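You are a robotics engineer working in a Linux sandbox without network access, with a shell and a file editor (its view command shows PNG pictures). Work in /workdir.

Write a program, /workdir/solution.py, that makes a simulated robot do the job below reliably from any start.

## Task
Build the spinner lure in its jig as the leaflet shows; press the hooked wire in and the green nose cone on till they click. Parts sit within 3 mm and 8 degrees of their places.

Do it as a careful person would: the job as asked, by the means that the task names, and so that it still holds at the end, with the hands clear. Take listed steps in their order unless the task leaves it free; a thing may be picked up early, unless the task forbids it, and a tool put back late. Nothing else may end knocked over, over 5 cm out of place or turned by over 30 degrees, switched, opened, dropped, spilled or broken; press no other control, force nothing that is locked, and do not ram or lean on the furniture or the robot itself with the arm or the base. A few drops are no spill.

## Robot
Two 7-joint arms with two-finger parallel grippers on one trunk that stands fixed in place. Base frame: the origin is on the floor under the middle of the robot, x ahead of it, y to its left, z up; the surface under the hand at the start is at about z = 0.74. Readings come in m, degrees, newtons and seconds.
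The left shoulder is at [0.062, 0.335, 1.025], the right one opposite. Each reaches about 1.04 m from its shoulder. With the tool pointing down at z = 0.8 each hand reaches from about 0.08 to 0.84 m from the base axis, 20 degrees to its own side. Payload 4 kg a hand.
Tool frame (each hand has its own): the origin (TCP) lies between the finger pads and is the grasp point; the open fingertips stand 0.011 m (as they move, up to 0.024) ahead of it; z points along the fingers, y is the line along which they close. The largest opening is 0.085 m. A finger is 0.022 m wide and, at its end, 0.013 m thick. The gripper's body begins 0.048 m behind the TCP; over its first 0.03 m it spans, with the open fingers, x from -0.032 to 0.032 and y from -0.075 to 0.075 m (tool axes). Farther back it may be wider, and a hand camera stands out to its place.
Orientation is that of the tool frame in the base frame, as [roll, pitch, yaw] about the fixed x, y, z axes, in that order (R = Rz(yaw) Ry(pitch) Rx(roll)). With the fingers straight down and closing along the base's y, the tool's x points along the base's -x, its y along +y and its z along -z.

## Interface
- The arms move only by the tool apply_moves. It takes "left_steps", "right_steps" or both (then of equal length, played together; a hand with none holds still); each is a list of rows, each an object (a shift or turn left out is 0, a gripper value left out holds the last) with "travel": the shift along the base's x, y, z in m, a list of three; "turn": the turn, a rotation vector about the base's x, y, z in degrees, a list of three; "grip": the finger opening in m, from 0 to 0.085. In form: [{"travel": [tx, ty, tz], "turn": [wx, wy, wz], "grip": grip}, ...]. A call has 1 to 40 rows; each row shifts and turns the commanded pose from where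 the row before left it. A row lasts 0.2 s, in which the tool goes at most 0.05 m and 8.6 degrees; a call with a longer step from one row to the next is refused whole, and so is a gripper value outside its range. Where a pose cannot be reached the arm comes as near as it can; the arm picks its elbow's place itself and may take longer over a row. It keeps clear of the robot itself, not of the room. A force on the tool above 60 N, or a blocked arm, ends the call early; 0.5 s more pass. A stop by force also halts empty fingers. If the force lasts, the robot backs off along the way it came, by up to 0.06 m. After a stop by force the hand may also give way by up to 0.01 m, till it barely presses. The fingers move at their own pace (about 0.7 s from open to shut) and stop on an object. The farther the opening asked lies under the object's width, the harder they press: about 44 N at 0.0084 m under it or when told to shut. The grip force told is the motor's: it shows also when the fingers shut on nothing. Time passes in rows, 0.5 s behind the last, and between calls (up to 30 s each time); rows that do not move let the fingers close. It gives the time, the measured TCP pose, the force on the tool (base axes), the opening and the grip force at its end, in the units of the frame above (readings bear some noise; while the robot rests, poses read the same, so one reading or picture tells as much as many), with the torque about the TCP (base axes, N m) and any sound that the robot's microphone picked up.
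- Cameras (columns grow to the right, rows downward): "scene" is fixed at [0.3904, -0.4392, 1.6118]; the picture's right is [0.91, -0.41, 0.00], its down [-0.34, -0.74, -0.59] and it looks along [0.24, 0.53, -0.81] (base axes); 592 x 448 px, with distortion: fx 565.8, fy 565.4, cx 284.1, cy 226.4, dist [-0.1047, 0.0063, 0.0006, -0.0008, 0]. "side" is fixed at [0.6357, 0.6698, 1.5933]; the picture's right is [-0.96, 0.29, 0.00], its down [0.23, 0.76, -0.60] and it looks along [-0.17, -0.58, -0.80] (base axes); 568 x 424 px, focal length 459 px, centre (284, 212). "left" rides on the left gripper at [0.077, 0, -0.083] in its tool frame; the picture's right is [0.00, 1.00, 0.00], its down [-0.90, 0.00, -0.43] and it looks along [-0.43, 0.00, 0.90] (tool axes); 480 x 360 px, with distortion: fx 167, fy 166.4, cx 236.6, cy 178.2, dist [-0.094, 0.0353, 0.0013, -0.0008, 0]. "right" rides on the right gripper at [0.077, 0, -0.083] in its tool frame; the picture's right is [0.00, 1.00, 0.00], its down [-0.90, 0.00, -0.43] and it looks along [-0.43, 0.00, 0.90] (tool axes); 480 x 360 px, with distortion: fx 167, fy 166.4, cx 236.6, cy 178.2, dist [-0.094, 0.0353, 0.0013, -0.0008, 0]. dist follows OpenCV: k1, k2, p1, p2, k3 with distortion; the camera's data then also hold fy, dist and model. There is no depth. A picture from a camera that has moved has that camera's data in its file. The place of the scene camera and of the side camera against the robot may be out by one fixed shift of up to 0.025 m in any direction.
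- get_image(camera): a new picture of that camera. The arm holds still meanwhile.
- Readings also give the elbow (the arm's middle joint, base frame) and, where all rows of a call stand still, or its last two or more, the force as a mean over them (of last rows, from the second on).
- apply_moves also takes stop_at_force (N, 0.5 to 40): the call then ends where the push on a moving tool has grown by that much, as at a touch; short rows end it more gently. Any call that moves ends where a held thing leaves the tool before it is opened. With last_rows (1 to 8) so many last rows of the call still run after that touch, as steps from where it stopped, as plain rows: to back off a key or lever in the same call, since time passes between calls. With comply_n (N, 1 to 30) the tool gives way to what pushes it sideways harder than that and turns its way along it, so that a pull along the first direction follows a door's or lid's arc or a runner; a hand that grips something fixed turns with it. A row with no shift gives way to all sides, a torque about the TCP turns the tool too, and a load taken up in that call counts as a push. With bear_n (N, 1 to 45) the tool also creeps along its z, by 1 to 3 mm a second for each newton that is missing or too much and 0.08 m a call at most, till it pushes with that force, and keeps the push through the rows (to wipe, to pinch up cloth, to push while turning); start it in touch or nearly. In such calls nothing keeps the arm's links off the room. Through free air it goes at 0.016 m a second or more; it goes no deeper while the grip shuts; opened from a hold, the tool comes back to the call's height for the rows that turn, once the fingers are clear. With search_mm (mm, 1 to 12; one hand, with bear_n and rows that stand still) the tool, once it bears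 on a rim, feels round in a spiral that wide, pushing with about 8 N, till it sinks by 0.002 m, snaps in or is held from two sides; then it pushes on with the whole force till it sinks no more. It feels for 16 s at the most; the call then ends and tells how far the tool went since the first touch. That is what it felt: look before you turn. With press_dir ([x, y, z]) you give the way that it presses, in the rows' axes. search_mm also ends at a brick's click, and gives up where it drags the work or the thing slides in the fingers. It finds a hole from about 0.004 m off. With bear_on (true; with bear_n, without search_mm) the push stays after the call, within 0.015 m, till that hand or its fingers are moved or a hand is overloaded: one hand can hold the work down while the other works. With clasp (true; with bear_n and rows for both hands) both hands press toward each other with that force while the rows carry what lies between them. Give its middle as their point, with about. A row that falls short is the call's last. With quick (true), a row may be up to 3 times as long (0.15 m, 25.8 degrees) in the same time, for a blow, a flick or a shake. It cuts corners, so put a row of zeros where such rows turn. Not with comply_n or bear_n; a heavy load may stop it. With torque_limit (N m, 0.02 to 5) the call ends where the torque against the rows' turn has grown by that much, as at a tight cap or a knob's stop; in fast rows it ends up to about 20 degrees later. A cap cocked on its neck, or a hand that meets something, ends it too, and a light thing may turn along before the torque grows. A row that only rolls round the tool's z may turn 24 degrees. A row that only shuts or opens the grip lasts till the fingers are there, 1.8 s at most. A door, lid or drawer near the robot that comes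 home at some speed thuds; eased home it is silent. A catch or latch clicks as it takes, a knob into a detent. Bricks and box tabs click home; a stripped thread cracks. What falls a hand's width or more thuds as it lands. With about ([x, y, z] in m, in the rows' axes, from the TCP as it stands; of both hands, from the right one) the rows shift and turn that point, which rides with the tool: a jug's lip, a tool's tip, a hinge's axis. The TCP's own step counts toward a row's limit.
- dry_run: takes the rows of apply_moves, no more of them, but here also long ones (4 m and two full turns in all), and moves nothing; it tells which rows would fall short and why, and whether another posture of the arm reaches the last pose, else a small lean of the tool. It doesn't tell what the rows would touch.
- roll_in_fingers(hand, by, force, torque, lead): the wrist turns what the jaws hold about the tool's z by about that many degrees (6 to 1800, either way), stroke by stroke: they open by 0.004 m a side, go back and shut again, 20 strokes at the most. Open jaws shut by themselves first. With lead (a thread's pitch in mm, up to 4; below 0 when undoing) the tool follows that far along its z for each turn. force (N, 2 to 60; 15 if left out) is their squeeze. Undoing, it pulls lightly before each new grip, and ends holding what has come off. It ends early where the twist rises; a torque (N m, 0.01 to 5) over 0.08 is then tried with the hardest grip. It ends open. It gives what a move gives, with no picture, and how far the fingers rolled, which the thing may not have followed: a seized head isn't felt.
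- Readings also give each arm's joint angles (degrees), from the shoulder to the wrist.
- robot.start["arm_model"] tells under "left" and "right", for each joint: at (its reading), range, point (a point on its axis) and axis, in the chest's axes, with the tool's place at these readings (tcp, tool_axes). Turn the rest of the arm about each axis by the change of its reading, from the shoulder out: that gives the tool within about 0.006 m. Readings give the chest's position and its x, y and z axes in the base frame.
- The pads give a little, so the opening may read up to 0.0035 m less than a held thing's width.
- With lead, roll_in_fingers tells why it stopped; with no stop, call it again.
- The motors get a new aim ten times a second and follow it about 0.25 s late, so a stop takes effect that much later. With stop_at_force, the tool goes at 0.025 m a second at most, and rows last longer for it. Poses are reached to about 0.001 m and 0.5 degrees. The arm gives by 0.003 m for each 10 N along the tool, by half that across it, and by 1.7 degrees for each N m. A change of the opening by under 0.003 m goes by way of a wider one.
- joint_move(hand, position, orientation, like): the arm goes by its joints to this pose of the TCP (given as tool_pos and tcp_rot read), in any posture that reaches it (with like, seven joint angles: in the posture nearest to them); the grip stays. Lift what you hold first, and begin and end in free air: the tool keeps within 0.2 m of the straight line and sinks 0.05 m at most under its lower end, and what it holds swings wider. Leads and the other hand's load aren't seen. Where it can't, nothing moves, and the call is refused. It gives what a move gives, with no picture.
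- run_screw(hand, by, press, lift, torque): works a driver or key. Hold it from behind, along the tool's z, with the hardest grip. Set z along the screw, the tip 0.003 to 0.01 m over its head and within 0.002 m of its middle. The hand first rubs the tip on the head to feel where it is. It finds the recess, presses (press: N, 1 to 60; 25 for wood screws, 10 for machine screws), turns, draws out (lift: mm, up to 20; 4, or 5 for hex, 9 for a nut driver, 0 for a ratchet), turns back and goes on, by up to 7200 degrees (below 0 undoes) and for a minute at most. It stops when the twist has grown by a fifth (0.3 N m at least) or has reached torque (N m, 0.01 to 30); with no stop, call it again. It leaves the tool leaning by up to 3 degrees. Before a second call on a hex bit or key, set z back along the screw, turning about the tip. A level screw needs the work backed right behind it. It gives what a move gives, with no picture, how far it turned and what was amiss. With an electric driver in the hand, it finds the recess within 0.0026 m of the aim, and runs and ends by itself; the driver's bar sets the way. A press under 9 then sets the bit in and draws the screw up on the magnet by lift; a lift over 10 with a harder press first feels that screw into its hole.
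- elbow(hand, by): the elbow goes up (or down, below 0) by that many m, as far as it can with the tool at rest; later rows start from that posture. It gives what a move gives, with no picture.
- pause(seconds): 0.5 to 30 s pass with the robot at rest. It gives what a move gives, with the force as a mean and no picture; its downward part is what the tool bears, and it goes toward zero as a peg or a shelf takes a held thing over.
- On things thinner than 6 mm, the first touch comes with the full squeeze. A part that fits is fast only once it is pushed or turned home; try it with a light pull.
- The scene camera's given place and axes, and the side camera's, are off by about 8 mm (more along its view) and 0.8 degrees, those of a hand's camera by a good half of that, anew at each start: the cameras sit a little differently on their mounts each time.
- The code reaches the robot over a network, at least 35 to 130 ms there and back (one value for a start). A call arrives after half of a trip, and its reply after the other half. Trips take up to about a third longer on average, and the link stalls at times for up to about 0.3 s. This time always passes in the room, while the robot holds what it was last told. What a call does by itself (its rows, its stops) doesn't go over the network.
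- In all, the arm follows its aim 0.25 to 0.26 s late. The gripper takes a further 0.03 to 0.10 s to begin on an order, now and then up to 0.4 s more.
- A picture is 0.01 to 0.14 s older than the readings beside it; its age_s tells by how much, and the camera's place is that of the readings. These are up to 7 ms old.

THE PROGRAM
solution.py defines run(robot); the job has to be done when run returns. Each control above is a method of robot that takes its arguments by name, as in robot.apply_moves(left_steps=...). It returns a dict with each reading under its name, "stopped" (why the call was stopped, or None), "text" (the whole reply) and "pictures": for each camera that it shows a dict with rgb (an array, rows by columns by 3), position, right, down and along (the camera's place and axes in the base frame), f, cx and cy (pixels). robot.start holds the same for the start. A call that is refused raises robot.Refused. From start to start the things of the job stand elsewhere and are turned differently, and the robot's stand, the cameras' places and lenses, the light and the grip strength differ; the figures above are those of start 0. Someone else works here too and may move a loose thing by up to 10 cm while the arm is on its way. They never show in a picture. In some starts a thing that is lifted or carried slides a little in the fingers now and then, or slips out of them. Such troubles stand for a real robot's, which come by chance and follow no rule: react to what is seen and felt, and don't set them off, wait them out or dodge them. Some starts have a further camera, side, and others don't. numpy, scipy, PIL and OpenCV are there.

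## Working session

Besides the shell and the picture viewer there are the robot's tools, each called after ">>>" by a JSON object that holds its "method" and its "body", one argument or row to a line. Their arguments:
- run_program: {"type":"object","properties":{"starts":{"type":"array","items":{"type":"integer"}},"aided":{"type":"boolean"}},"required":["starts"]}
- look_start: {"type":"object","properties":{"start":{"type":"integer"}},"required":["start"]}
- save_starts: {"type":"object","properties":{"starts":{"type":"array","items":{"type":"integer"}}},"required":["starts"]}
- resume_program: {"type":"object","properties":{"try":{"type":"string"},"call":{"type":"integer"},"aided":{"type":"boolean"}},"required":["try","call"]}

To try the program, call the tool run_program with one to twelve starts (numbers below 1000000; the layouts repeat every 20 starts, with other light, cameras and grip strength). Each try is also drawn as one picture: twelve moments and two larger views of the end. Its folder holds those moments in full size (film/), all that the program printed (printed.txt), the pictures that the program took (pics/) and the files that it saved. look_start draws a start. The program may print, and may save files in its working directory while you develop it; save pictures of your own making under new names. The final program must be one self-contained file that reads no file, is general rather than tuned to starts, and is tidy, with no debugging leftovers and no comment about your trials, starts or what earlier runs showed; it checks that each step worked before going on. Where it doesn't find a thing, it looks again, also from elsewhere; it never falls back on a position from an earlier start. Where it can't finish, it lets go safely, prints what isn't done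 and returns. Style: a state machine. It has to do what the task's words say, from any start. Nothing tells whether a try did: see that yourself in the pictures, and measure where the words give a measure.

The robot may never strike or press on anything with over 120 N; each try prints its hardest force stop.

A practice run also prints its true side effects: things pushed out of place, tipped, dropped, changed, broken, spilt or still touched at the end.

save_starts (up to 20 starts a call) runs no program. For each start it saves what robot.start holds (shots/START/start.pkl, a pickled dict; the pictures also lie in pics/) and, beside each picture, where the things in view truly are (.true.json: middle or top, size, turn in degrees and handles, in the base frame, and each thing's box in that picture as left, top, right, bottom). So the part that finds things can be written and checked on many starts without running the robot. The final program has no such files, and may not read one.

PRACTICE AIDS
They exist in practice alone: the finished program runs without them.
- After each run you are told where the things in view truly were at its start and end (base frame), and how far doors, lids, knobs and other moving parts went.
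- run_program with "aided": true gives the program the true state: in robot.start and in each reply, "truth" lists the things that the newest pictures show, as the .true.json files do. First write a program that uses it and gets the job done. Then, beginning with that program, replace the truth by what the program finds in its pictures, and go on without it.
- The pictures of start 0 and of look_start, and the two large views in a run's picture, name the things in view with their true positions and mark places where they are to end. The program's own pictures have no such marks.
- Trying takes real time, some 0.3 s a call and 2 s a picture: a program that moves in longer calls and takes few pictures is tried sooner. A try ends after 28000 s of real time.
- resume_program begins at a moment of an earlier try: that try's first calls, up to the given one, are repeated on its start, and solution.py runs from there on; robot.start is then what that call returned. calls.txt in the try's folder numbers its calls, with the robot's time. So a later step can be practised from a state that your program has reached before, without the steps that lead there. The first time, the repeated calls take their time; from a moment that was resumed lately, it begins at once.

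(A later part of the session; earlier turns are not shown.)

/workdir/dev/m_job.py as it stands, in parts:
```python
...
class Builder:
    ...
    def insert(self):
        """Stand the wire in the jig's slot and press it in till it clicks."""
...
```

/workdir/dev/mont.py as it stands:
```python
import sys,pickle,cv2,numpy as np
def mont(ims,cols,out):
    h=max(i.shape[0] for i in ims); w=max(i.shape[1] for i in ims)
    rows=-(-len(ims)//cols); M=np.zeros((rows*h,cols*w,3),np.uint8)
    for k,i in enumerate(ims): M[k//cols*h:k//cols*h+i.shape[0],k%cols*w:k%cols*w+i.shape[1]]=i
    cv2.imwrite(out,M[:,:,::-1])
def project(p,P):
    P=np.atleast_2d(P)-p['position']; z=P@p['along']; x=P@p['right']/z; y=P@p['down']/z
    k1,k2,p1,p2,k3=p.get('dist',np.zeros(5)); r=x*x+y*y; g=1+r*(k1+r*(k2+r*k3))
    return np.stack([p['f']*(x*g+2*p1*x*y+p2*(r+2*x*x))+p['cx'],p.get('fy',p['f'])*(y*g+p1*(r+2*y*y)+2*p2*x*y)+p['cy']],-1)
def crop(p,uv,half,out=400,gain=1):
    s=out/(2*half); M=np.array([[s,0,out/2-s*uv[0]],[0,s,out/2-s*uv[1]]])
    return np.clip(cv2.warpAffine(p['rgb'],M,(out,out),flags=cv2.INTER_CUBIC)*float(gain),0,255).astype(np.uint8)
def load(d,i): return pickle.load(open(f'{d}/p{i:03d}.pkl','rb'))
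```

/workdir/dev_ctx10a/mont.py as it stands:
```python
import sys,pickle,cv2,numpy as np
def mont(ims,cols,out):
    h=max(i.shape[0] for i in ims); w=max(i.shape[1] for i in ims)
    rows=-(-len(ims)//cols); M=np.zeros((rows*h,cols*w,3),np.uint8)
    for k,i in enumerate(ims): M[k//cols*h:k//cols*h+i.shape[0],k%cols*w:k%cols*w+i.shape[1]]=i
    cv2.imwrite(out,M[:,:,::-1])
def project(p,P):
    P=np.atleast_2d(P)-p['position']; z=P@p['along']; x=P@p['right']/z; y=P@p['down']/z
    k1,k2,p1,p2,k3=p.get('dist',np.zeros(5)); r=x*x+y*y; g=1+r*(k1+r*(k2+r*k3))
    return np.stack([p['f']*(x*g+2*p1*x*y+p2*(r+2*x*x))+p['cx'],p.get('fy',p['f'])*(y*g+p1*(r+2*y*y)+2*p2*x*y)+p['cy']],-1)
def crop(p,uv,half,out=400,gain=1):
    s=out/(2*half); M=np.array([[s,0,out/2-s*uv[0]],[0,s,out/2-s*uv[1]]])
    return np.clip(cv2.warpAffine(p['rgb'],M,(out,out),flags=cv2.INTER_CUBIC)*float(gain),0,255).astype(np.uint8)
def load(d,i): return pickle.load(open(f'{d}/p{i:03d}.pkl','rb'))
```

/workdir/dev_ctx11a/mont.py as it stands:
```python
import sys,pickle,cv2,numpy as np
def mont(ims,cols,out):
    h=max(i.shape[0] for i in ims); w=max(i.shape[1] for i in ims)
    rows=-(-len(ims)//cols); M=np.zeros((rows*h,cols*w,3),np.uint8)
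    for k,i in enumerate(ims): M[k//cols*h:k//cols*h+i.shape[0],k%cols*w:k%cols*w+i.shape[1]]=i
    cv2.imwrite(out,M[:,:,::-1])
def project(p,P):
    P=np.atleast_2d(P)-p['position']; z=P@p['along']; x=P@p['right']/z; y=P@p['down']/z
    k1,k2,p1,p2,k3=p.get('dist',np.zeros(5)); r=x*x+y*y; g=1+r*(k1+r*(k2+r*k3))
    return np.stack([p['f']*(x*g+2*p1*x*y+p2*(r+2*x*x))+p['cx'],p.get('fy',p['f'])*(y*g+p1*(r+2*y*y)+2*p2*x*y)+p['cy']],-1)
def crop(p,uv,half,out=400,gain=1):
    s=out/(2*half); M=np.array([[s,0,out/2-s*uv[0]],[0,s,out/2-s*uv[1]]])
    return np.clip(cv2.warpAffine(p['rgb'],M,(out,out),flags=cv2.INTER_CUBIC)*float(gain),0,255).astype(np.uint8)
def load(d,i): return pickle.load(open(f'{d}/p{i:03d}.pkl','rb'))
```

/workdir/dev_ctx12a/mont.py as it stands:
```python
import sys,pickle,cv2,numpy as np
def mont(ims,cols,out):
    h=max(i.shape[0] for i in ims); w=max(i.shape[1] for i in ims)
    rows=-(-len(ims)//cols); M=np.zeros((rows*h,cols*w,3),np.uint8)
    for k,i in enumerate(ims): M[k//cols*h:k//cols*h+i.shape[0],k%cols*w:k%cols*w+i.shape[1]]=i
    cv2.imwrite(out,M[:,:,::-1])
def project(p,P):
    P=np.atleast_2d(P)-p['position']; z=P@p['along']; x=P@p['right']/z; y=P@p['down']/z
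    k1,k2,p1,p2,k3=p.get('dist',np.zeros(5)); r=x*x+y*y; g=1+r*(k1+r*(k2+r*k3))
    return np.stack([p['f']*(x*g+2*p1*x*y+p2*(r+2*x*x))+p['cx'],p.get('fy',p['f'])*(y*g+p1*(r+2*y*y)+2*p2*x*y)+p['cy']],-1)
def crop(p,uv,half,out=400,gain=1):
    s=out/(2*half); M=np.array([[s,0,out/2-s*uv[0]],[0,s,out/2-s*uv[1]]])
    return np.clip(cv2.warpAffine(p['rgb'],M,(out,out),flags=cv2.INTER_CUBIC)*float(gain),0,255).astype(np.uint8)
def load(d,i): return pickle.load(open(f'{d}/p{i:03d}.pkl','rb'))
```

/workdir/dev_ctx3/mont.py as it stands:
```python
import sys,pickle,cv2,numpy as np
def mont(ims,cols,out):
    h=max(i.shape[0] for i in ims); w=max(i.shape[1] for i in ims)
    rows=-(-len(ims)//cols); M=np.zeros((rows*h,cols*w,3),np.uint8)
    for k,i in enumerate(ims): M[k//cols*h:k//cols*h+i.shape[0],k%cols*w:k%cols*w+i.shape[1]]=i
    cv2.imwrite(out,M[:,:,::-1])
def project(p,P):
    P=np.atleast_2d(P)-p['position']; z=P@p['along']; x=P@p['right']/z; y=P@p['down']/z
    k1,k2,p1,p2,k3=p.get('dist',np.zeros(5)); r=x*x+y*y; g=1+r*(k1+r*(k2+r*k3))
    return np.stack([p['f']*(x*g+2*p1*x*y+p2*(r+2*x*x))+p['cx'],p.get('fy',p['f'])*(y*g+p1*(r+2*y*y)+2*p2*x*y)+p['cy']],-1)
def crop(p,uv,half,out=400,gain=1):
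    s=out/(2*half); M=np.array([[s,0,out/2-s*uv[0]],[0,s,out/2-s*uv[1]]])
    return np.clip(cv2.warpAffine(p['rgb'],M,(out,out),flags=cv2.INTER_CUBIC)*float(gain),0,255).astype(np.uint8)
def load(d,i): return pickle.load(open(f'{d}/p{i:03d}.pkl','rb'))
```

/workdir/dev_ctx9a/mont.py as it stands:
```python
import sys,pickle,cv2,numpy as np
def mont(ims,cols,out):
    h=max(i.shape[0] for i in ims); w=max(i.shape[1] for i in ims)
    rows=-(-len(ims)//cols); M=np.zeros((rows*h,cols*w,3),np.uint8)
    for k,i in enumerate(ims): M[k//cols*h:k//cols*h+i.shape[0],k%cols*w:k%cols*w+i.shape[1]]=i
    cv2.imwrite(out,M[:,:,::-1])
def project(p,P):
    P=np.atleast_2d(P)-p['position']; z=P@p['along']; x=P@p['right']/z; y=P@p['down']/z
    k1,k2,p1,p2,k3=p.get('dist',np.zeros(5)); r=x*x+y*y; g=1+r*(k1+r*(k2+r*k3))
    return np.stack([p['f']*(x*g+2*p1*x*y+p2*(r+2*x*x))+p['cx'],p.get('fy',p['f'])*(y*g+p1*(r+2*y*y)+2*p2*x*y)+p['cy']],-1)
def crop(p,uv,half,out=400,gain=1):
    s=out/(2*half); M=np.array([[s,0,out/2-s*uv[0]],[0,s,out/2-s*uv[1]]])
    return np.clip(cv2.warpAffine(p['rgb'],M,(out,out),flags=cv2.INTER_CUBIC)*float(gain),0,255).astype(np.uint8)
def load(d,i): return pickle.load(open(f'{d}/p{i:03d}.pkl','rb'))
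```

View /tmp/m.png

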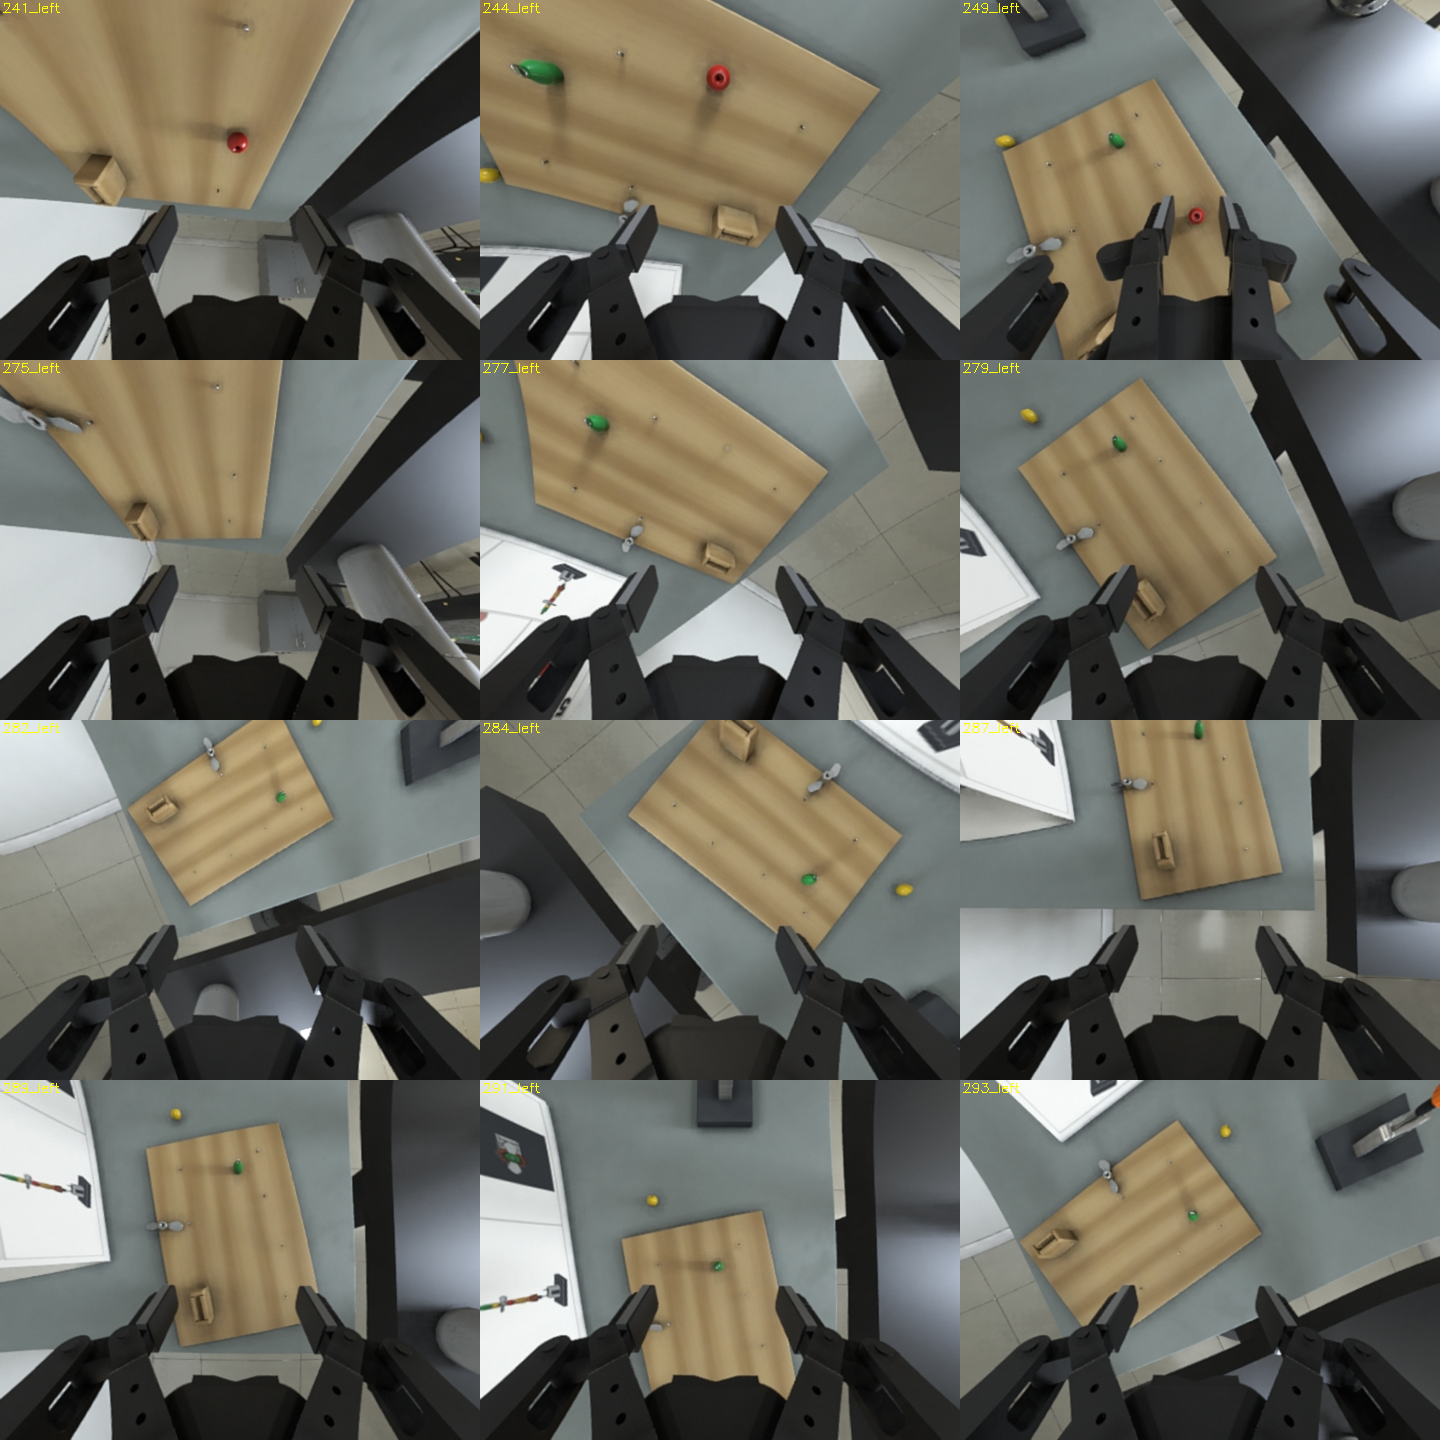

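```bash
cd /workdir/runs/050_start231; python3 - <<'EOF'
import sys; sys.path.insert(0,'/workdir/dev')
from mont import mont
import cv2,numpy as np
from PIL import Image
ims=[]
for n in '296_left 298_left 300_left 302_left 304_left 306_left 310_left 314_right 316_right 318_right 321_left 323_left'.split():
    im=np.array(Image.open('pics/%s.png'%n).convert('RGB')); cv2.putText(im,n,(2,12),0,.45,(255,255,0),1); ims.append(im)
mont(ims,3,'/tmp/m.png')
EOF
grep -l "freed" /workdir/runs/0*/log.txt | while read f; do echo $f; grep -B6 -A4 freed $f | cut -c1-260; done
```

```text
/workdir/runs/041_start171/log.txt
pick:red bead c231 p0 t403 cpu1
  grasp l cost 0.0 open 34/18 head -120 tilt 38 [-7.1 -0.  19.7]
  gap 17.8 [ 0.6 -0.3  0.3]
  pull 3.4
  gap 0.0 [-0.8 -0.2  0.6]
    r stop  short 8.8 F [0.6 0.2 1.1] load None 
  freed [ 0.3 -1.4 -2.7] 0.0171 {'name': 'lure parts board', 'centre': [0.428, 0.167, 0.768], 'size': [0.32, 0.22, 0.043], 'yaw': -76.0, 'tilt': 3, 'foot_top_z': [0.74, 0.796]}
    l stop  short 5.5 F [-0.1 -0.2 -0.8] load [351.7 178.9 822.8] in row 2 (left hand): the held thing left the tool; the commanded pose is now the 
  !! the red bead has left the left hand
recover:red bead c251 p1 t446 cpu2
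locate:red bead c253 p1 t451 cpu2
/workdir/runs/043_start171/log.txt
  pull 0.1
      l L [354.7 183.3 798.1] [-0.4 -0.2 -0.1] 0.0 R [419.6 128.6 751.4] [-1.4 -0.3 11.5] [0.42, 0.155, 0.761] -83.0 0 [0.351, 0.178, 0.756] 0
  pull 0.1
      l L [354.3 183.1 800.8] [ 0.2  0.5 -0.5] 0.0 R [419.6 128.6 751.4] [-1.7 -0.3 11.7] [0.42, 0.155, 0.761] -83.0 0 [0.351, 0.178, 0.756] 0
  pull 0.5
      r L [354.4 183.1 800.7] [ 0.3 -0.1  0.3] 0.0 R [420.3 126.1 784.4] [-0.2  0.2  0.3] [0.42, 0.155, 0.761] -83.0 0 [0.351, 0.178, 0.756] 0
  freed [-0.4 -0.6  0.7] 0.0 {'name': 'lure parts board', 'centre': [0.42, 0.155, 0.761], 'size': [0.32, 0.22, 0.043], 'yaw': -83.0, 'tilt': 0, 'foot_top_z': [0.74, 0.783]}
      l L [354.4 183.2 837.2] [-1.2  0.1  0. ] 0.0 R [ 382.7 -457.6  977.9] [-0.5 -0.3  0.5] [0.42, 0.155, 0.761] -83.0 0 [0.351, 0.178, 0.756] 0
  !! the red bead has left the left hand
END t455 calls 258 pics 1 {'apply_moves': (20, 80), 'joint_move': (6, 34), 'get_image': (1, 1)}
/workdir/runs/044_start191/log.txt
  at [-0.   0.3 -0.5] tilt 0/5 pick
pick:red bead c261 p50 t505 cpu22
  grasp l cost 0.1 open 34/18 head -120 tilt 38 [-7.1 -0.  19.7]
  gap 17.8 [1.  0.6 0.6]
  pull 2.6
  gap 0.1 [-0.5 -0.2  0.4]
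  freed [ 0.4 -0.1  0.7] 0.0 {'name': 'lure parts board', 'centre': [0.431, 0.173, 0.761], 'size': [0.32, 0.22, 0.043], 'yaw': -79.0, 'tilt': 0, 'foot_top_z': [0.74, 0.783]}
  !! the red bead has left the left hand
recover:red bead c280 p51 t550 cpu24
locate:red bead c282 p51 t554 cpu24
  places(5) red  [-0.6  0.8  1.4] tilt 0/180 | prop [-0.2  0.6  0.2] yaw 1 tilt 3/0 | yell [-0.4  0.9  1.2] tilt 39/45 | nose [-0.3  0.4  0.7] tilt 0/0 yaw -46
```

View /tmp/m.png

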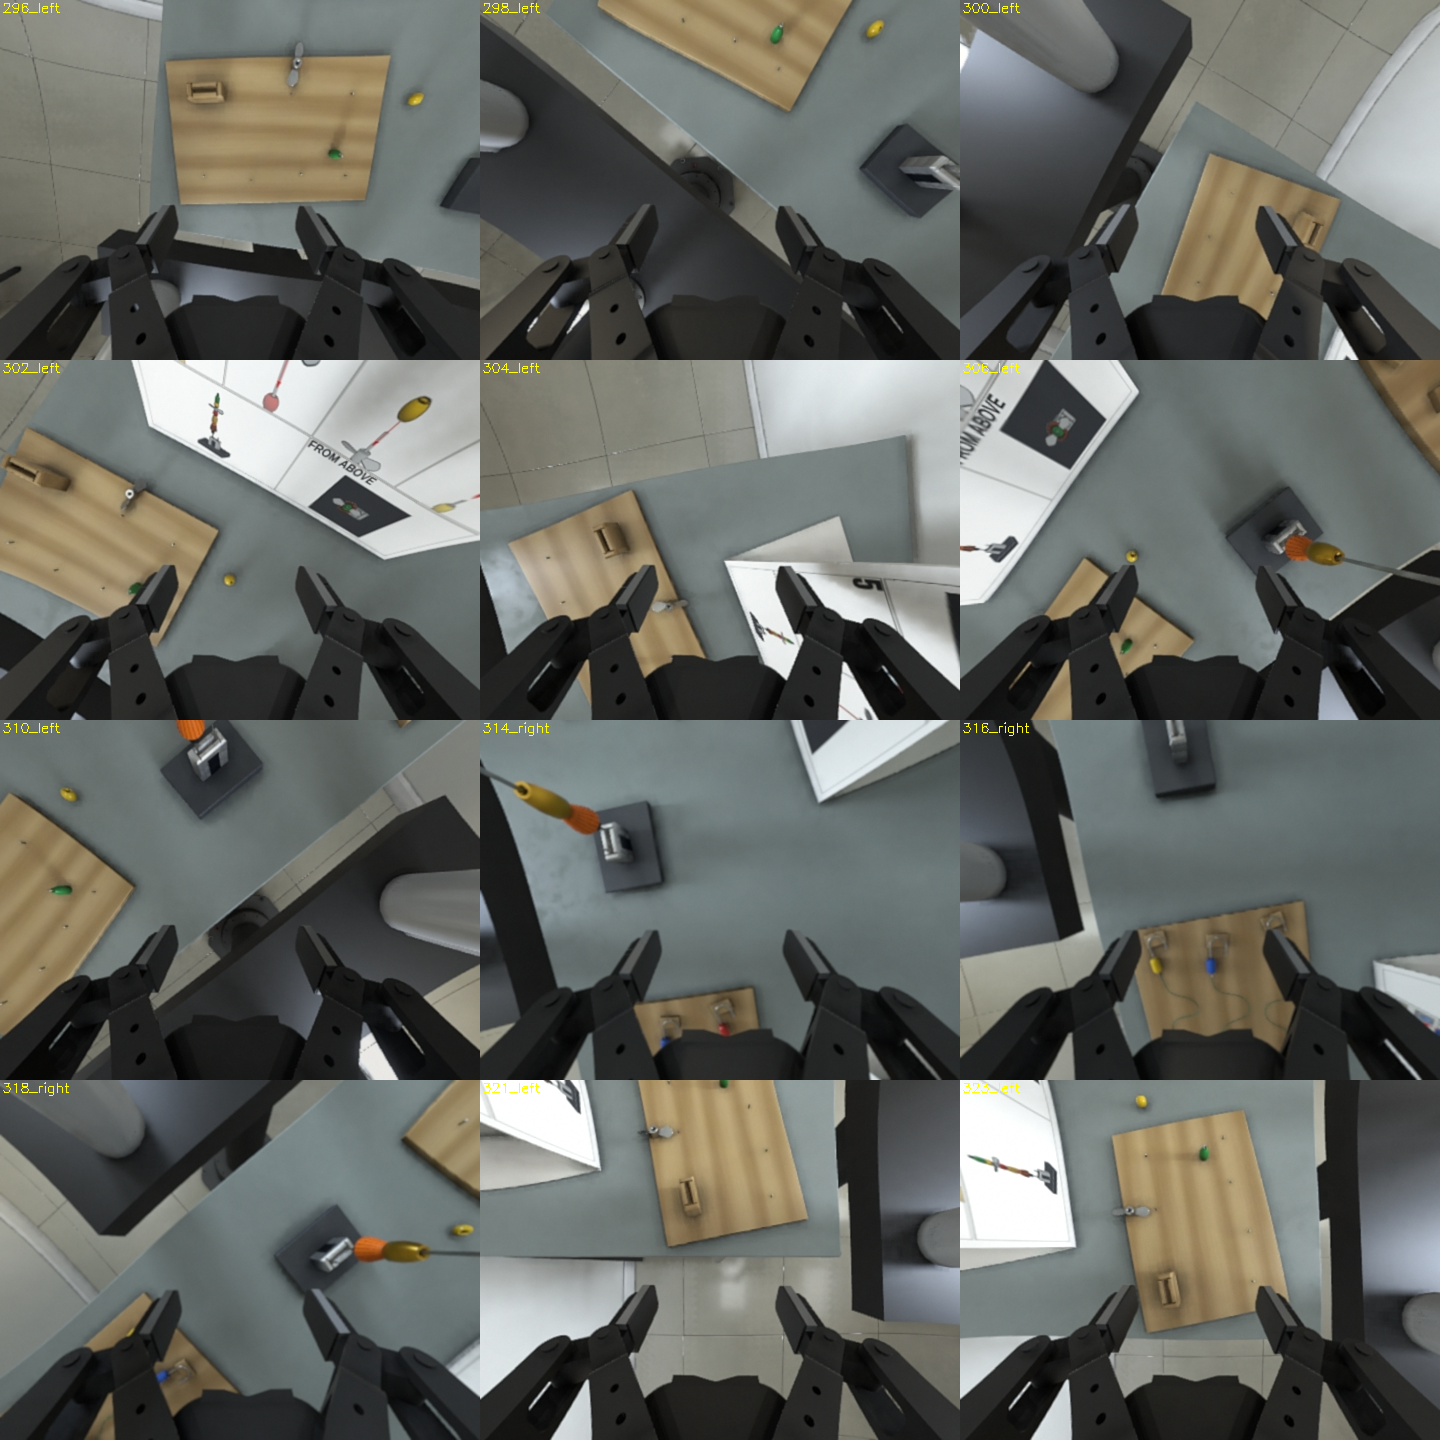

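```bash
cd /workdir/runs; ls -d *start11 *start31 *start51 *start71 *start91 *start111 *start131 *start151 *start171 *start191 *start211 2>/dev/null; for d in 041_start171 042_start171 043_start171; do echo == $d; cat $d/log.txt | cut -c1-200 | head -70; done; cat /workdir/dev/xpull.py; for d in $(ls -d *start11 *start31 *start51 *start71 *start91 *start111 *start131 *start151 *start171 *start191 2>/dev/null); do echo == $d; grep -A12 "^locate:red" $d/log.txt | head -24 | cut -c1-200; done
```

```text
006_start11
007_start31
021_start51
024_start51
025_start51
026_start51
027_start51
027_start91
030_start111
031_start111
033_start131
035_start151
037_start171
038_start171
039_start171
040_start171
041_start171
042_start171
043_start171
044_start191
045_start211
048_start211
== 041_start171
pick:red bead c231 p0 t403 cpu1
  grasp l cost 0.0 open 34/18 head -120 tilt 38 [-7.1 -0.  19.7]
  gap 17.8 [ 0.6 -0.3  0.3]
  pull 3.4
  gap 0.0 [-0.8 -0.2  0.6]
    r stop  short 8.8 F [0.6 0.2 1.1] load None 
  freed [ 0.3 -1.4 -2.7] 0.0171 {'name': 'lure parts board', 'centre': [0.428, 0.167, 0.768], 'size': [0.32, 0.22, 0.043], 'yaw': -76.0, 'tilt': 3, 'foot_top_z': [0.74, 0.796]}
    l stop  short 5.5 F [-0.1 -0.2 -0.8] load [351.7 178.9 822.8] in row 2 (left hand): the held thing left the tool; the commanded pose is now the 
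  !! the red bead has left the left hand
recover:red bead c251 p1 t446 cpu2
locate:red bead c253 p1 t451 cpu2
  places(5) red  [ 0.2 -0.1  1.3] tilt 18/14 | prop [-0.7  0.7  1.7] yaw 1 tilt 2/0 | yell [-0.2  1.1  1.2] tilt 38/45 | nose [-2.4 -0.8  0.8] tilt 88/90 yaw 6
  at [ 0.2 -0.1  1.3] tilt 18/14 locate
locate:red bead c268 p8 t477 cpu7
  at [ 0.4 -0.2  0.8] tilt 16/14 pick
pick:red bead c276 p11 t496 cpu8
  grasp l cost 0.0 open 34/18 head 125 tilt 22 [-6.5  0.  19.1]
  gap 17.7 [-0.9  0.   0.1]
  pull 0.7
thread:red bead c290 p12 t512 cpu8
  shaft 3 [ 0.5 -0.7 -0. ] dir 0.3 tilt 0.0 roll 0
  load(3) [-0.3  0.7  0. ] tilt 0/3 moved [-2.3  0.  -2. ] [ 0.  0. -0.] gap 17.7
    felt [ 409.9 -201.2  885.8] [-0.2 -0.8  0.6] ('stopped in row 1 (left hand): it sank and bears again, or is held from two sides; the commanded pose is now th', None)
slide_down:red bead c313 p15 t553 cpu9
check:red bead c316 p15 t557 cpu9
  seated [-0.4  0.4 -0.6] tilt 0/0 False [-1.1 -0.8 -0.1]
  TRUE [0.41, -0.202, 0.886] -157.0 0 jig [0.41, -0.215] -90.0
next_thing:red bead c318 p17 t557 cpu9
END t560 calls 319 pics 17 {'apply_moves': (38, 100), 'joint_move': (33, 125), 'get_image': (17, 17)}
== 042_start171
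pick:red bead c231 p0 t403 cpu0
  grasp l cost 0.0 open 34/18 head -120 tilt 38 [-7.1 -0.  19.7]
  gap 17.6 [ 0.5 -0.1  0.5]
  pull 1.1
END t420 calls 245 pics 1 {'apply_moves': (11, 20), 'joint_move': (2, 5), 'get_image': (1, 1)}
== 043_start171
pick:red bead c231 p0 t403 cpu0
  grasp l cost 0.0 open 34/18 head -120 tilt 38 [-7.1 -0.  19.7]
  gap 17.4 [-0.3  0.9  0.9]
  pull 3.0
      r L [354.6 183.9 777.9] [ 0.8 -0.5  2.8] 17.1 R [ 382.8 -457.8  977.5] [ 0.  -0.5 -0.4] [0.423, 0.153, 0.761] -84.0 0 [0.351, 0.178, 0.757] 4
  gap 0.0 [ 0.  -0.5 -0.4]
      r L [354.6 183.9 777.9] [-0.2 -0.5  2.9] 17.1 R [418.9 126.  756.3] [-0.6  0.7  0.1] [0.423, 0.153, 0.761] -84.0 0 [0.351, 0.178, 0.757] 4
      r L [354.5 183.9 777.7] [ 1.4 -0.8  1.7] 17.1 R [420.1 125.7 751.6] [-2.5 -3.1 12.5] [0.423, 0.153, 0.761] -84.0 0 [0.351, 0.178, 0.757] 4
      l L [354.6 184.3 778.4] [ 1.   1.6 -7.8] 17.1 R [420.8 126.6 751.4] [-1.2 -2.8 11.4] [0.424, 0.154, 0.761] -84.0 0 [0.352, 0.179, 0.757] 5
  pull 7.8
      l L [354.  184.1 780.5] [-0.8  1.7 -9.8] 17.1 R [421.5 127.3 751.5] [-1.2 -2.2 12.4] [0.424, 0.155, 0.761] -83.0 0 [0.352, 0.18, 0.758] 10
  pull 9.8
      l L [353.4 183.8 783.1] [-1.   0.8 -8.8] 17.1 R [421.5 127.2 752.4] [-0.3 -2.5 10.6] [0.423, 0.154, 0.762] -83.0 0 [0.351, 0.179, 0.76] 14
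  pull 8.8
      l L [353.9 183.8 786. ] [-1.   1.9 -9.9] 17.1 R [421.9 127.2 753.4] [ 0.4 -1.9 12.2] [0.424, 0.154, 0.763] -83.0 1 [0.351, 0.179, 0.762] 15
  pull 9.9
      l L [354.4 183.8 793. ] [-0.5  0.2  0.3] 0.0 R [419.6 128.6 751.4] [-1.3 -1.  11.5] [0.42, 0.155, 0.761] -83.0 0 [0.351, 0.178, 0.756] 0
  pull -0.3
      l L [354.1 183.2 795.6] [-0.4 -0.6 -0.1] 0.0 R [419.6 128.6 751.4] [-1.5 -1.3 13. ] [0.42, 0.155, 0.761] -83.0 0 [0.351, 0.178, 0.756] 0
  pull 0.1
      l L [354.7 183.3 798.1] [-0.4 -0.2 -0.1] 0.0 R [419.6 128.6 751.4] [-1.4 -0.3 11.5] [0.42, 0.155, 0.761] -83.0 0 [0.351, 0.178, 0.756] 0
  pull 0.1
      l L [354.3 183.1 800.8] [ 0.2  0.5 -0.5] 0.0 R [419.6 128.6 751.4] [-1.7 -0.3 11.7] [0.42, 0.155, 0.761] -83.0 0 [0.351, 0.178, 0.756] 0
  pull 0.5
      r L [354.4 183.1 800.7] [ 0.3 -0.1  0.3] 0.0 R [420.3 126.1 784.4] [-0.2  0.2  0.3] [0.42, 0.155, 0.761] -83.0 0 [0.351, 0.178, 0.756] 0
  freed [-0.4 -0.6  0.7] 0.0 {'name': 'lure parts board', 'centre': [0.42, 0.155, 0.761], 'size': [0.32, 0.22, 0.043], 'yaw': -83.0, 'tilt': 0, 'foot_top_z': [0.74, 0.783]}
      l L [354.4 183.2 837.2] [-1.2  0.1  0. ] 0.0 R [ 382.7 -457.6  977.9] [-0.5 -0.3  0.5] [0.42, 0.155, 0.761] -83.0 0 [0.351, 0.178, 0.756] 0
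  !! the red bead has left the left hand
END t455 calls 258 pics 1 {'apply_moves': (20, 80), 'joint_move': (6, 34), 'get_image': (1, 1)}
def INJECT(spy,wrap):
    def st(a,r,*x,**k):
        if spy.on:
            t=spy.truth['lure parts board']; L,R=(a,a.other) if a.side=='left' else (a.other,a)
            log('     ',a.side[0],'L',np.round(L.pose.p*1000,1),L.force,'%.1f'%(L.gap*1000),'R',np.round(R.pose.out([0,0,.024])*1000,1),R.force,t['centre'],t['yaw'],t['tilt'],spy.truth['red bead']['centre'],spy.truth['red bead']['tilt'])
    spy.on=False
    wrap(Arm,'rows',st)
    def on(b,a): spy.on=True
    wrap(Builder,'pull_free',None,on)
    Builder.thread=lambda b:None
    Builder.recover=lambda b:None
== 006_start11
== 007_start31
== 021_start51
locate:red bead c197 p37 t383 cpu41
  at [-0.3  0.1 -0.5] tilt 0/5 pick
pick:red bead c204 p39 t395 cpu43
  grasp cost 0.0 open 34/18 head -135 tilt 38 [-7.1  0.  19.7]
  gap 17.5 [-0.4 -0.5  1.1]
thread:red bead c213 p40 t410 cpu44
  !! the left arm was stopped: stopped (left hand): the held thing left the tool; the commanded pose is now the measured one
recover:red bead c214 p40 t412 cpu44
locate:red bead c217 p40 t418 cpu44
  at [-199.4  115.1  120. ] tilt 6/43 search
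search:red bead c222 p42 t428 cpu46
  places(3) red  [-0.3 -0.2  1.9] tilt 40/43
locate:red bead c229 p45 t444 cpu47
  at [-0.3  0.1  0.5] tilt 45/43 pick
pick:red bead c240 p48 t459 cpu48
  grasp cost 0.0 open 34/18 head 141 tilt 7 [-6.5  0.  19.1]
    l stop  short 5.3 F [0.3 0.  0.6] load None 
    l stop  short 5.3 F [-0.4  0.6  1.1] load None 
  !! the fingers met something over the red bead
recover:red bead c248 p49 t471 cpu48
locate:red bead c255 p49 t488 cpu49
  at [ 0.2 -0.2 -0.2] tilt 44/43 pick
pick:red bead c266 p52 t505 cpu50
  grasp cost 2.0 open 34/18 head 140 tilt 6 [-6.5  0.  19.1]
== 024_start51
locate:red bead c221 p45 t446 cpu60
  at [ 0.3 -0.3 -0.5] tilt 0/5 pick
pick:red bead c228 p47 t459 cpu62
  grasp cost 0.0 open 34/18 head -135 tilt 38 [-7.1  0.  19.7]
  gap 17.7 [-0.2  0.6  1.9]
thread:red bead c236 p48 t474 cpu64
  shaft 3 [-0.3 -0.4  0. ] dir -0.8 tilt 0.0 roll 0
  load(3) [0.  0.2 1. ] tilt 16/40 moved [-5.7  0.3  2.8] [  4. -15.   3.] gap 17.2
thread:red bead c250 p51 t493 cpu65
  shaft 3 [-0.2  0.1  0. ] dir -0.9 tilt 0.0 roll 0
  load(3) [-0.3  0.9  0.3] tilt 0/54 moved [ 0.1 -0.3 -0.4] [-0.  0. -0.] gap 17.2
    felt [ 412.4 -199.3  940.3] [ 0.6 -1.1  2.4] ('stopped in row 1 (left hand): it sank and bears again, or is held from two sides; the commanded pose is now th', None)
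  shaft 3 [-0.1  0.6  0. ] dir -0.4 tilt 0.0 roll 0
--
locate:red bead c322 p63 t622 cpu70
  places(5) red  [-0.7  0.1  0.9] tilt 82/84 | prop [-0.4  0.7  1.6] yaw 0 tilt 2/0 | yell [-1.3  1.1  1.8] tilt 27/59 | nose [1.6 1.4 2.9] tilt 81/98 yaw -73
  at [-0.7  0.1  0.9] tilt 82/84 locate
locate:red bead c339 p71 t655 cpu86
  at [-0.5 -0.4  0. ] tilt 84/84 pick
pick:red bead c345 p74 t678 cpu88
set_aside:red bead c345 p74 t678 cpu89
  grasp cost 3.3 open 34/18 head 99 tilt 8 [-6.4  0.  19. ]
  gap 17.2 [-0.4 -0.7 -0.5]
  laid [3.4 2.5 2. ] tilt 21/0 lean 21
== 025_start51
locate:red bead c249 p53 t513 cpu52
  at [-0.3 -0.5 -0.5] tilt 0/5 pick
pick:red bead c256 p55 t526 cpu54
  grasp l cost 0.0 open 34/18 head -135 tilt 38 [-7.1  0.  19.7]
  gap 17.6 [-0.3 -0.4  1.4]
thread:red bead c266 p56 t540 cpu54
  shaft 3 [ 0.6 -0.3  0. ] dir 2.4 tilt 0.0 roll 0
  load(3) [-0.1  0.2  0.8] tilt 0/39 moved [-5.5  0.3  2.5] [-0. -0.  0.] gap 17.2
    felt [ 416.  -207.9  934.9] [ 0.8 -1.   0.8] ('stopped in row 1 (left hand): it sank and bears again, or is held from two sides; the commanded pose is now th', None)
  shaft 3 [ 0.8 -0.5 -0. ] dir 2.3 tilt 0.0 roll 0
  load(3) [-0.1 -0.   0.2] tilt 22/40 moved [ 0.4 -0.   0.2] [  4. -21.   3.] gap 17.2
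thread:red bead c293 p62 t581 cpu56
  shaft 3 [ 0.8 -0.5 -0. ] dir 2.4 tilt 0.0 roll 0
--
locate:red bead c314 p70 t620 cpu58
  places(5) red  [-97.4 222.1 252.5] tilt 61/0 | prop [0.8 0.6 0.8] yaw -0 tilt 8/0 | yell [-0.8  1.5  1.7] tilt 63/72 | nose [-2.1  0.8  1.2] tilt 100/98 yaw 78
  at [-97.4 222.1 252.5] tilt 61/0 locate
locate:red bead c329 p77 t648 cpu69
  at [-97.4 222.1 252.5] tilt 61/0 search
search:red bead c333 p79 t671 cpu70
    no view left [ 0.415 -0.211  0.74 ] [ -90 -115  -65]
    no view left [ 0.415 -0.211  0.74 ] [-20 -45   5]
    no view left [ 0.415 -0.211  0.74 ] [50 25 75]
Traceback (most recent call last):
== 026_start51
locate:red bead c302 p58 t592 cpu71
  at [ 0.2  0.6 -0.5] tilt 0/7 pick
pick:red bead c309 p60 t605 cpu73
  grasp l cost 0.0 open 34/18 head -135 tilt 38 [-7.1  0.  19.7]
  gap 17.3 [-1.1  0.1  1.1]
thread:red bead c317 p61 t618 cpu73
  !! the left arm was stopped: stopped (left hand): the held thing left the tool; the commanded pose is now the measured one
recover:red bead c318 p61 t622 cpu73
locate:red bead c320 p61 t628 cpu73
  places(5) red  [-1.   0.2  0.9] tilt 0/5 | prop [-0.9  0.1  1.3] yaw 0 tilt 6/0 | yell [-5.3  2.4  5.6] tilt 0/84 | nose [-3.4 -1.3  1. ] tilt 102/98 yaw -32
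  at [-1.   0.2  0.9] tilt 0/5 locate
locate:red bead c335 p68 t654 cpu83
  places(5) red  [-0.7  0.6  1.3] tilt 0/5 | prop [-1.1  0.5  1.5] yaw -1 tilt 2/0 | yell [-5.3  2.4  5.6] tilt 0/84 | nose [-4.2 -0.8  2.1] tilt 102/98 yaw -26
  at [-0.7  0.6  1.3] tilt 0/5 locate
locate:red bead c352 p75 t694 cpu95
  places(5) red  [-0.7  0.7  1. ] tilt 0/5 | prop [ 0.6 -0.  -0.1] yaw -0 tilt 11/0 | yell [-0.4  0.5  1.1] tilt 35/84 | nose [-3.6 -0.8  1.5] tilt 104/98 yaw -30
  at [-0.7 -0.   0.4] tilt 0/5 pick
pick:red bead c369 p82 t735 cpu106
  grasp l cost 0.0 open 34/18 head -120 tilt 38 [-6.5 -0.  19.1]
  gap 17.6 [-0.2  0.1 -0.3]
thread:red bead c381 p83 t763 cpu107
  shaft 3 [ 0.5  0.  -0. ] dir 1.5 tilt 0.0 roll 0
  load(3) [0.3 0.1 0. ] tilt 13/4 moved [ 0.1 -0.2 -0.6] [ 1. 13.  1.] gap 17.6
    felt [ 410.4 -202.3  886.3] [ 0.  -0.2  0.5] ('stopped in row 1 (left hand): it sank and bears again, or is held from two sides; the commanded pose is now th', None)
== 027_start51
locate:red bead c241 p50 t470 cpu46
  at [-0.  -0.1 -0.5] tilt 0/5 pick
pick:red bead c248 p52 t483 cpu48
  grasp l cost 0.0 open 34/18 head -135 tilt 38 [-7.1  0.  19.7]
  gap 17.7 [0.1 1.2 0.1]
thread:red bead c260 p53 t499 cpu48
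  !! the left arm was stopped: stopped (left hand): the held thing left the tool; the commanded pose is now the measured one
recover:red bead c261 p53 t501 cpu48
locate:red bead c263 p53 t506 cpu48
  places(5) red  [-0.2  0.8  2.1] tilt 0/0 | prop [ 1.5  0.3 -0.5] yaw -0 tilt 21/28 | yell None | nose [-1.3  0.2  1.7] tilt 112/98 yaw -71
  at [-0.2  0.8  2.1] tilt 0/0 locate
locate:red bead c278 p60 t533 cpu59
  at [-0.5  1.3  0.5] tilt 0/0 pick
pick:red bead c282 p62 t549 cpu61
  grasp l cost 0.0 open 34/18 head -120 tilt 38 [-7.1 -0.  19.7]
  gap 17.5 [ 1.3 -2.1  2.3]
thread:red bead c291 p63 t567 cpu62
  shaft 3 [ 0.7 -0.3 -0. ] dir 0.2 tilt 0.0 roll 0
  load(3) [ 0.  -0.2  0.4] tilt 0/0 moved [ 0.5 -0.2 -0.5] [ 0. -0.  0.] gap 17.5
    felt [ 409.1 -201.4  886.5] [ 3.2 -1.5  0. ] ('stopped in row 1 (left hand): it sank and bears again, or is held from two sides; the commanded pose is now th', None)
slide_down:red bead c309 p66 t601 cpu63
check:red bead c312 p66 t604 cpu63
  seated [-0.2  0.2 -0.7] tilt 0/0 False [-0.6 -0.9 -0.2]
  TRUE [0.41, -0.202, 0.886] 179.0 0 jig [0.41, -0.215] -90.0
== 027_start91
locate:red bead c206 p38 t402 cpu45
  at [0.5 0.  0.5] tilt 0/0 pick
pick:red bead c215 p40 t416 cpu46
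  grasp l cost 0.0 open 34/18 head -135 tilt 38 [-7.1  0.  19.7]
  gap 17.8 [-0.2  1.3 -0.9]
thread:red bead c229 p41 t434 cpu47
  shaft 3 [-0.4 -0.3  0. ] dir -0.8 tilt 0.0 roll 0
  load(3) [-0.5  0.4  0.1] tilt 0/2 moved [-0.4 -0.1 -0.5] [ 0. -0. -0.] gap 17.8
    felt [ 410.5 -201.8  885.7] [-2.6 -0.2  2.1] ('stopped in row 1 (left hand): it sank and bears again, or is held from two sides; the commanded pose is now th', None)
slide_down:red bead c247 p44 t471 cpu48
check:red bead c250 p44 t475 cpu48
  seated [-0.1  0.3 -0.1] tilt 0/0 False [-0.6  0.3  0.4]
  TRUE [0.41, -0.202, 0.886] 29.0 0 jig [0.41, -0.215] -90.0
== 030_start111
== 031_start111
== 033_start131
== 035_start151
locate:red bead c196 p37 t360 cpu18
  at [-0.1 -0.4 -0.5] tilt 0/5 pick
pick:red bead c203 p39 t373 cpu19
  grasp l cost 0.0 open 34/18 head -135 tilt 38 [-7.1  0.  19.7]
  gap 17.3 [-0.8  0.3  0.1]
thread:red bead c215 p40 t389 cpu19
  !! the left arm was stopped: stopped (left hand): the held thing left the tool; the commanded pose is now the measured one
recover:red bead c216 p40 t391 cpu19
locate:red bead c218 p40 t396 cpu19
  places(5) red  [-0.5  0.5  1.9] tilt 0/0 | prop [-1.   0.4  1. ] yaw -2 tilt 20/30 | yell [0.9 0.3 0.5] tilt 0/0 | nose [-2.6 -0.4  1.6] tilt 113/98 yaw -31
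  at [-0.5  0.5  1.9] tilt 0/0 locate
locate:red bead c233 p47 t422 cpu24
  at [-0.3  1.2  0.5] tilt 0/0 pick
pick:red bead c238 p49 t432 cpu25
  grasp l cost 0.0 open 34/18 head -120 tilt 38 [-7.1 -0.  19.7]
  gap 17.4 [-0.3 -0.6  0.8]
thread:red bead c247 p50 t449 cpu25
  shaft 3 [-0.2 -0.3  0. ] dir 1.1 tilt 0.0 roll -0
  load(3) [-0.6  0.4  0.5] tilt 0/0 moved [ 1.1  0.3 -0.1] [-0.  0.  0.] gap 17.4
    felt [ 410.1 -202.2  886.2] [-0.4  0.5  0.6] ('stopped in row 1 (left hand): it sank and bears again, or is held from two sides; the commanded pose is now th', None)
slide_down:red bead c264 p53 t476 cpu26
check:red bead c267 p53 t480 cpu26
  seated [-0.4 -0.7  0.5] tilt 0/0 False [ 0.3 -0.2  1. ]
  TRUE [0.41, -0.202, 0.886] 110.0 0 jig [0.41, -0.215] -90.0
== 037_start171
locate:red bead c224 p50 t403 cpu28
  at [-0.1  0.4 -0.5] tilt 0/5 pick
pick:red bead c230 p52 t414 cpu28
  grasp l cost 0.0 open 34/18 head -135 tilt 38 [-7.1  0.  19.7]
  gap 17.6 [ 0.1  0.2 -0.6]
thread:red bead c242 p53 t430 cpu29
  !! the left arm was stopped: stopped (left hand): the held thing left the tool; the commanded pose is now the measured one
recover:red bead c244 p53 t434 cpu29
locate:red bead c246 p53 t440 cpu29
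  places(5) red  [-0.7  0.3  1.5] tilt 0/5 | prop [-0.1  0.1  1.6] yaw 0 tilt 9/0 | yell [-1.8  1.4  3.1] tilt 40/180 | nose [-2.5 -1.3  1.3] tilt 110/98 yaw -53
  at [-0.7  0.3  1.5] tilt 0/5 locate
locate:red bead c261 p60 t465 cpu34
  places(5) red  [-0.8  0.5  1.5] tilt 0/5 | prop [ 0.6  0.6 -0.2] yaw 0 tilt 5/0 | yell [-1.1  0.8  2.1] tilt 0/180 | nose [-2.8 -1.4  0.9] tilt 107/98 yaw -33
  at [-0.8  0.5  1.5] tilt 0/5 locate
locate:red bead c279 p67 t501 cpu39
  places(5) red  [-0.7  0.5  1.4] tilt 0/5 | prop [0.5 0.8 0.3] yaw -0 tilt 2/0 | yell [-1.   1.   2.1] tilt 0/180 | nose [-2.7 -1.7  0.7] tilt 99/98 yaw -15
  at [-0.3  0.3  0.3] tilt 0/5 pick
pick:red bead c297 p74 t536 cpu45
  grasp l cost 0.0 open 34/18 head -120 tilt 38 [-6.5 -0.  19.1]
  gap 17.9 [0.1 0.7 0.2]
thread:red bead c310 p75 t560 cpu45
  shaft 3 [ 0.6 -0.3 -0. ] dir 2.2 tilt 0.0 roll 0
  load(3) [ 0.3  0.8 -0.4] tilt 0/14 moved [ 3.7  0.1 -3.8] [ 0. -0. -0.] gap 17.9
    felt [ 410.9 -200.9  930.5] [ 0.9 -2.   0.1] ('stopped in row 1 (left hand): it sank and bears again, or is held from two sides; the commanded pose is now th', None)
== 038_start171
== 039_start171
== 040_start171
== 041_start171
locate:red bead c253 p1 t451 cpu2
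  places(5) red  [ 0.2 -0.1  1.3] tilt 18/14 | prop [-0.7  0.7  1.7] yaw 1 tilt 2/0 | yell [-0.2  1.1  1.2] tilt 38/45 | nose [-2.4 -0.8  0.8] tilt 88/90 yaw 6
  at [ 0.2 -0.1  1.3] tilt 18/14 locate
locate:red bead c268 p8 t477 cpu7
  at [ 0.4 -0.2  0.8] tilt 16/14 pick
pick:red bead c276 p11 t496 cpu8
  grasp l cost 0.0 open 34/18 head 125 tilt 22 [-6.5  0.  19.1]
  gap 17.7 [-0.9  0.   0.1]
  pull 0.7
thread:red bead c290 p12 t512 cpu8
  shaft 3 [ 0.5 -0.7 -0. ] dir 0.3 tilt 0.0 roll 0
  load(3) [-0.3  0.7  0. ] tilt 0/3 moved [-2.3  0.  -2. ] [ 0.  0. -0.] gap 17.7
    felt [ 409.9 -201.2  885.8] [-0.2 -0.8  0.6] ('stopped in row 1 (left hand): it sank and bears again, or is held from two sides; the commanded pose is now th', None)
slide_down:red bead c313 p15 t553 cpu9
check:red bead c316 p15 t557 cpu9
  seated [-0.4  0.4 -0.6] tilt 0/0 False [-1.1 -0.8 -0.1]
== 042_start171
== 043_start171
== 044_start191
locate:red bead c256 p48 t494 cpu22
  at [-0.   0.3 -0.5] tilt 0/5 pick
pick:red bead c261 p50 t505 cpu22
  grasp l cost 0.1 open 34/18 head -120 tilt 38 [-7.1 -0.  19.7]
  gap 17.8 [1.  0.6 0.6]
  pull 2.6
  gap 0.1 [-0.5 -0.2  0.4]
  freed [ 0.4 -0.1  0.7] 0.0 {'name': 'lure parts board', 'centre': [0.431, 0.173, 0.761], 'size': [0.32, 0.22, 0.043], 'yaw': -79.0, 'tilt': 0, 'foot_top_z': [0.74, 0.783]}
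  !! the red bead has left the left hand
recover:red bead c280 p51 t550 cpu24
locate:red bead c282 p51 t554 cpu24
  places(5) red  [-0.6  0.8  1.4] tilt 0/180 | prop [-0.2  0.6  0.2] yaw 1 tilt 3/0 | yell [-0.4  0.9  1.2] tilt 39/45 | nose [-0.3  0.4  0.7] tilt 0/0 yaw -46
  at [-0.6  0.8  1.4] tilt 0/180 locate
locate:red bead c297 p58 t581 cpu29
  at [-0.1  0.7  0.5] tilt 0/180 pick
pick:red bead c302 p60 t593 cpu29
  grasp l cost 0.0 open 34/18 head -120 tilt 38 [-7.1 -0.  19.7]
  gap 17.9 [-0.6 -0.7  0.4]
  pull 0.1
  pull -0.0
thread:red bead c317 p61 t618 cpu30
  shaft 3 [ 0.1 -0.2 -0. ] dir 2.0 tilt 0.0 roll -0
  load(3) [ 0.3  0.3 -0.4] tilt 0/179 moved [ 0.2 -0.5  0. ] [-0. -0. -0.] gap 17.9
    felt [ 411.7 -201.1  885.5] [-0.6  0.   0. ] ('stopped in row 1 (left hand): it sank and bears again, or is held from two sides; the commanded pose is now th', None)grep: 038_start171/log.txt: No such file or directory
grep: 039_start171/log.txt: No such file or directory
grep: 040_start171/log.txt: No such file or directory
```

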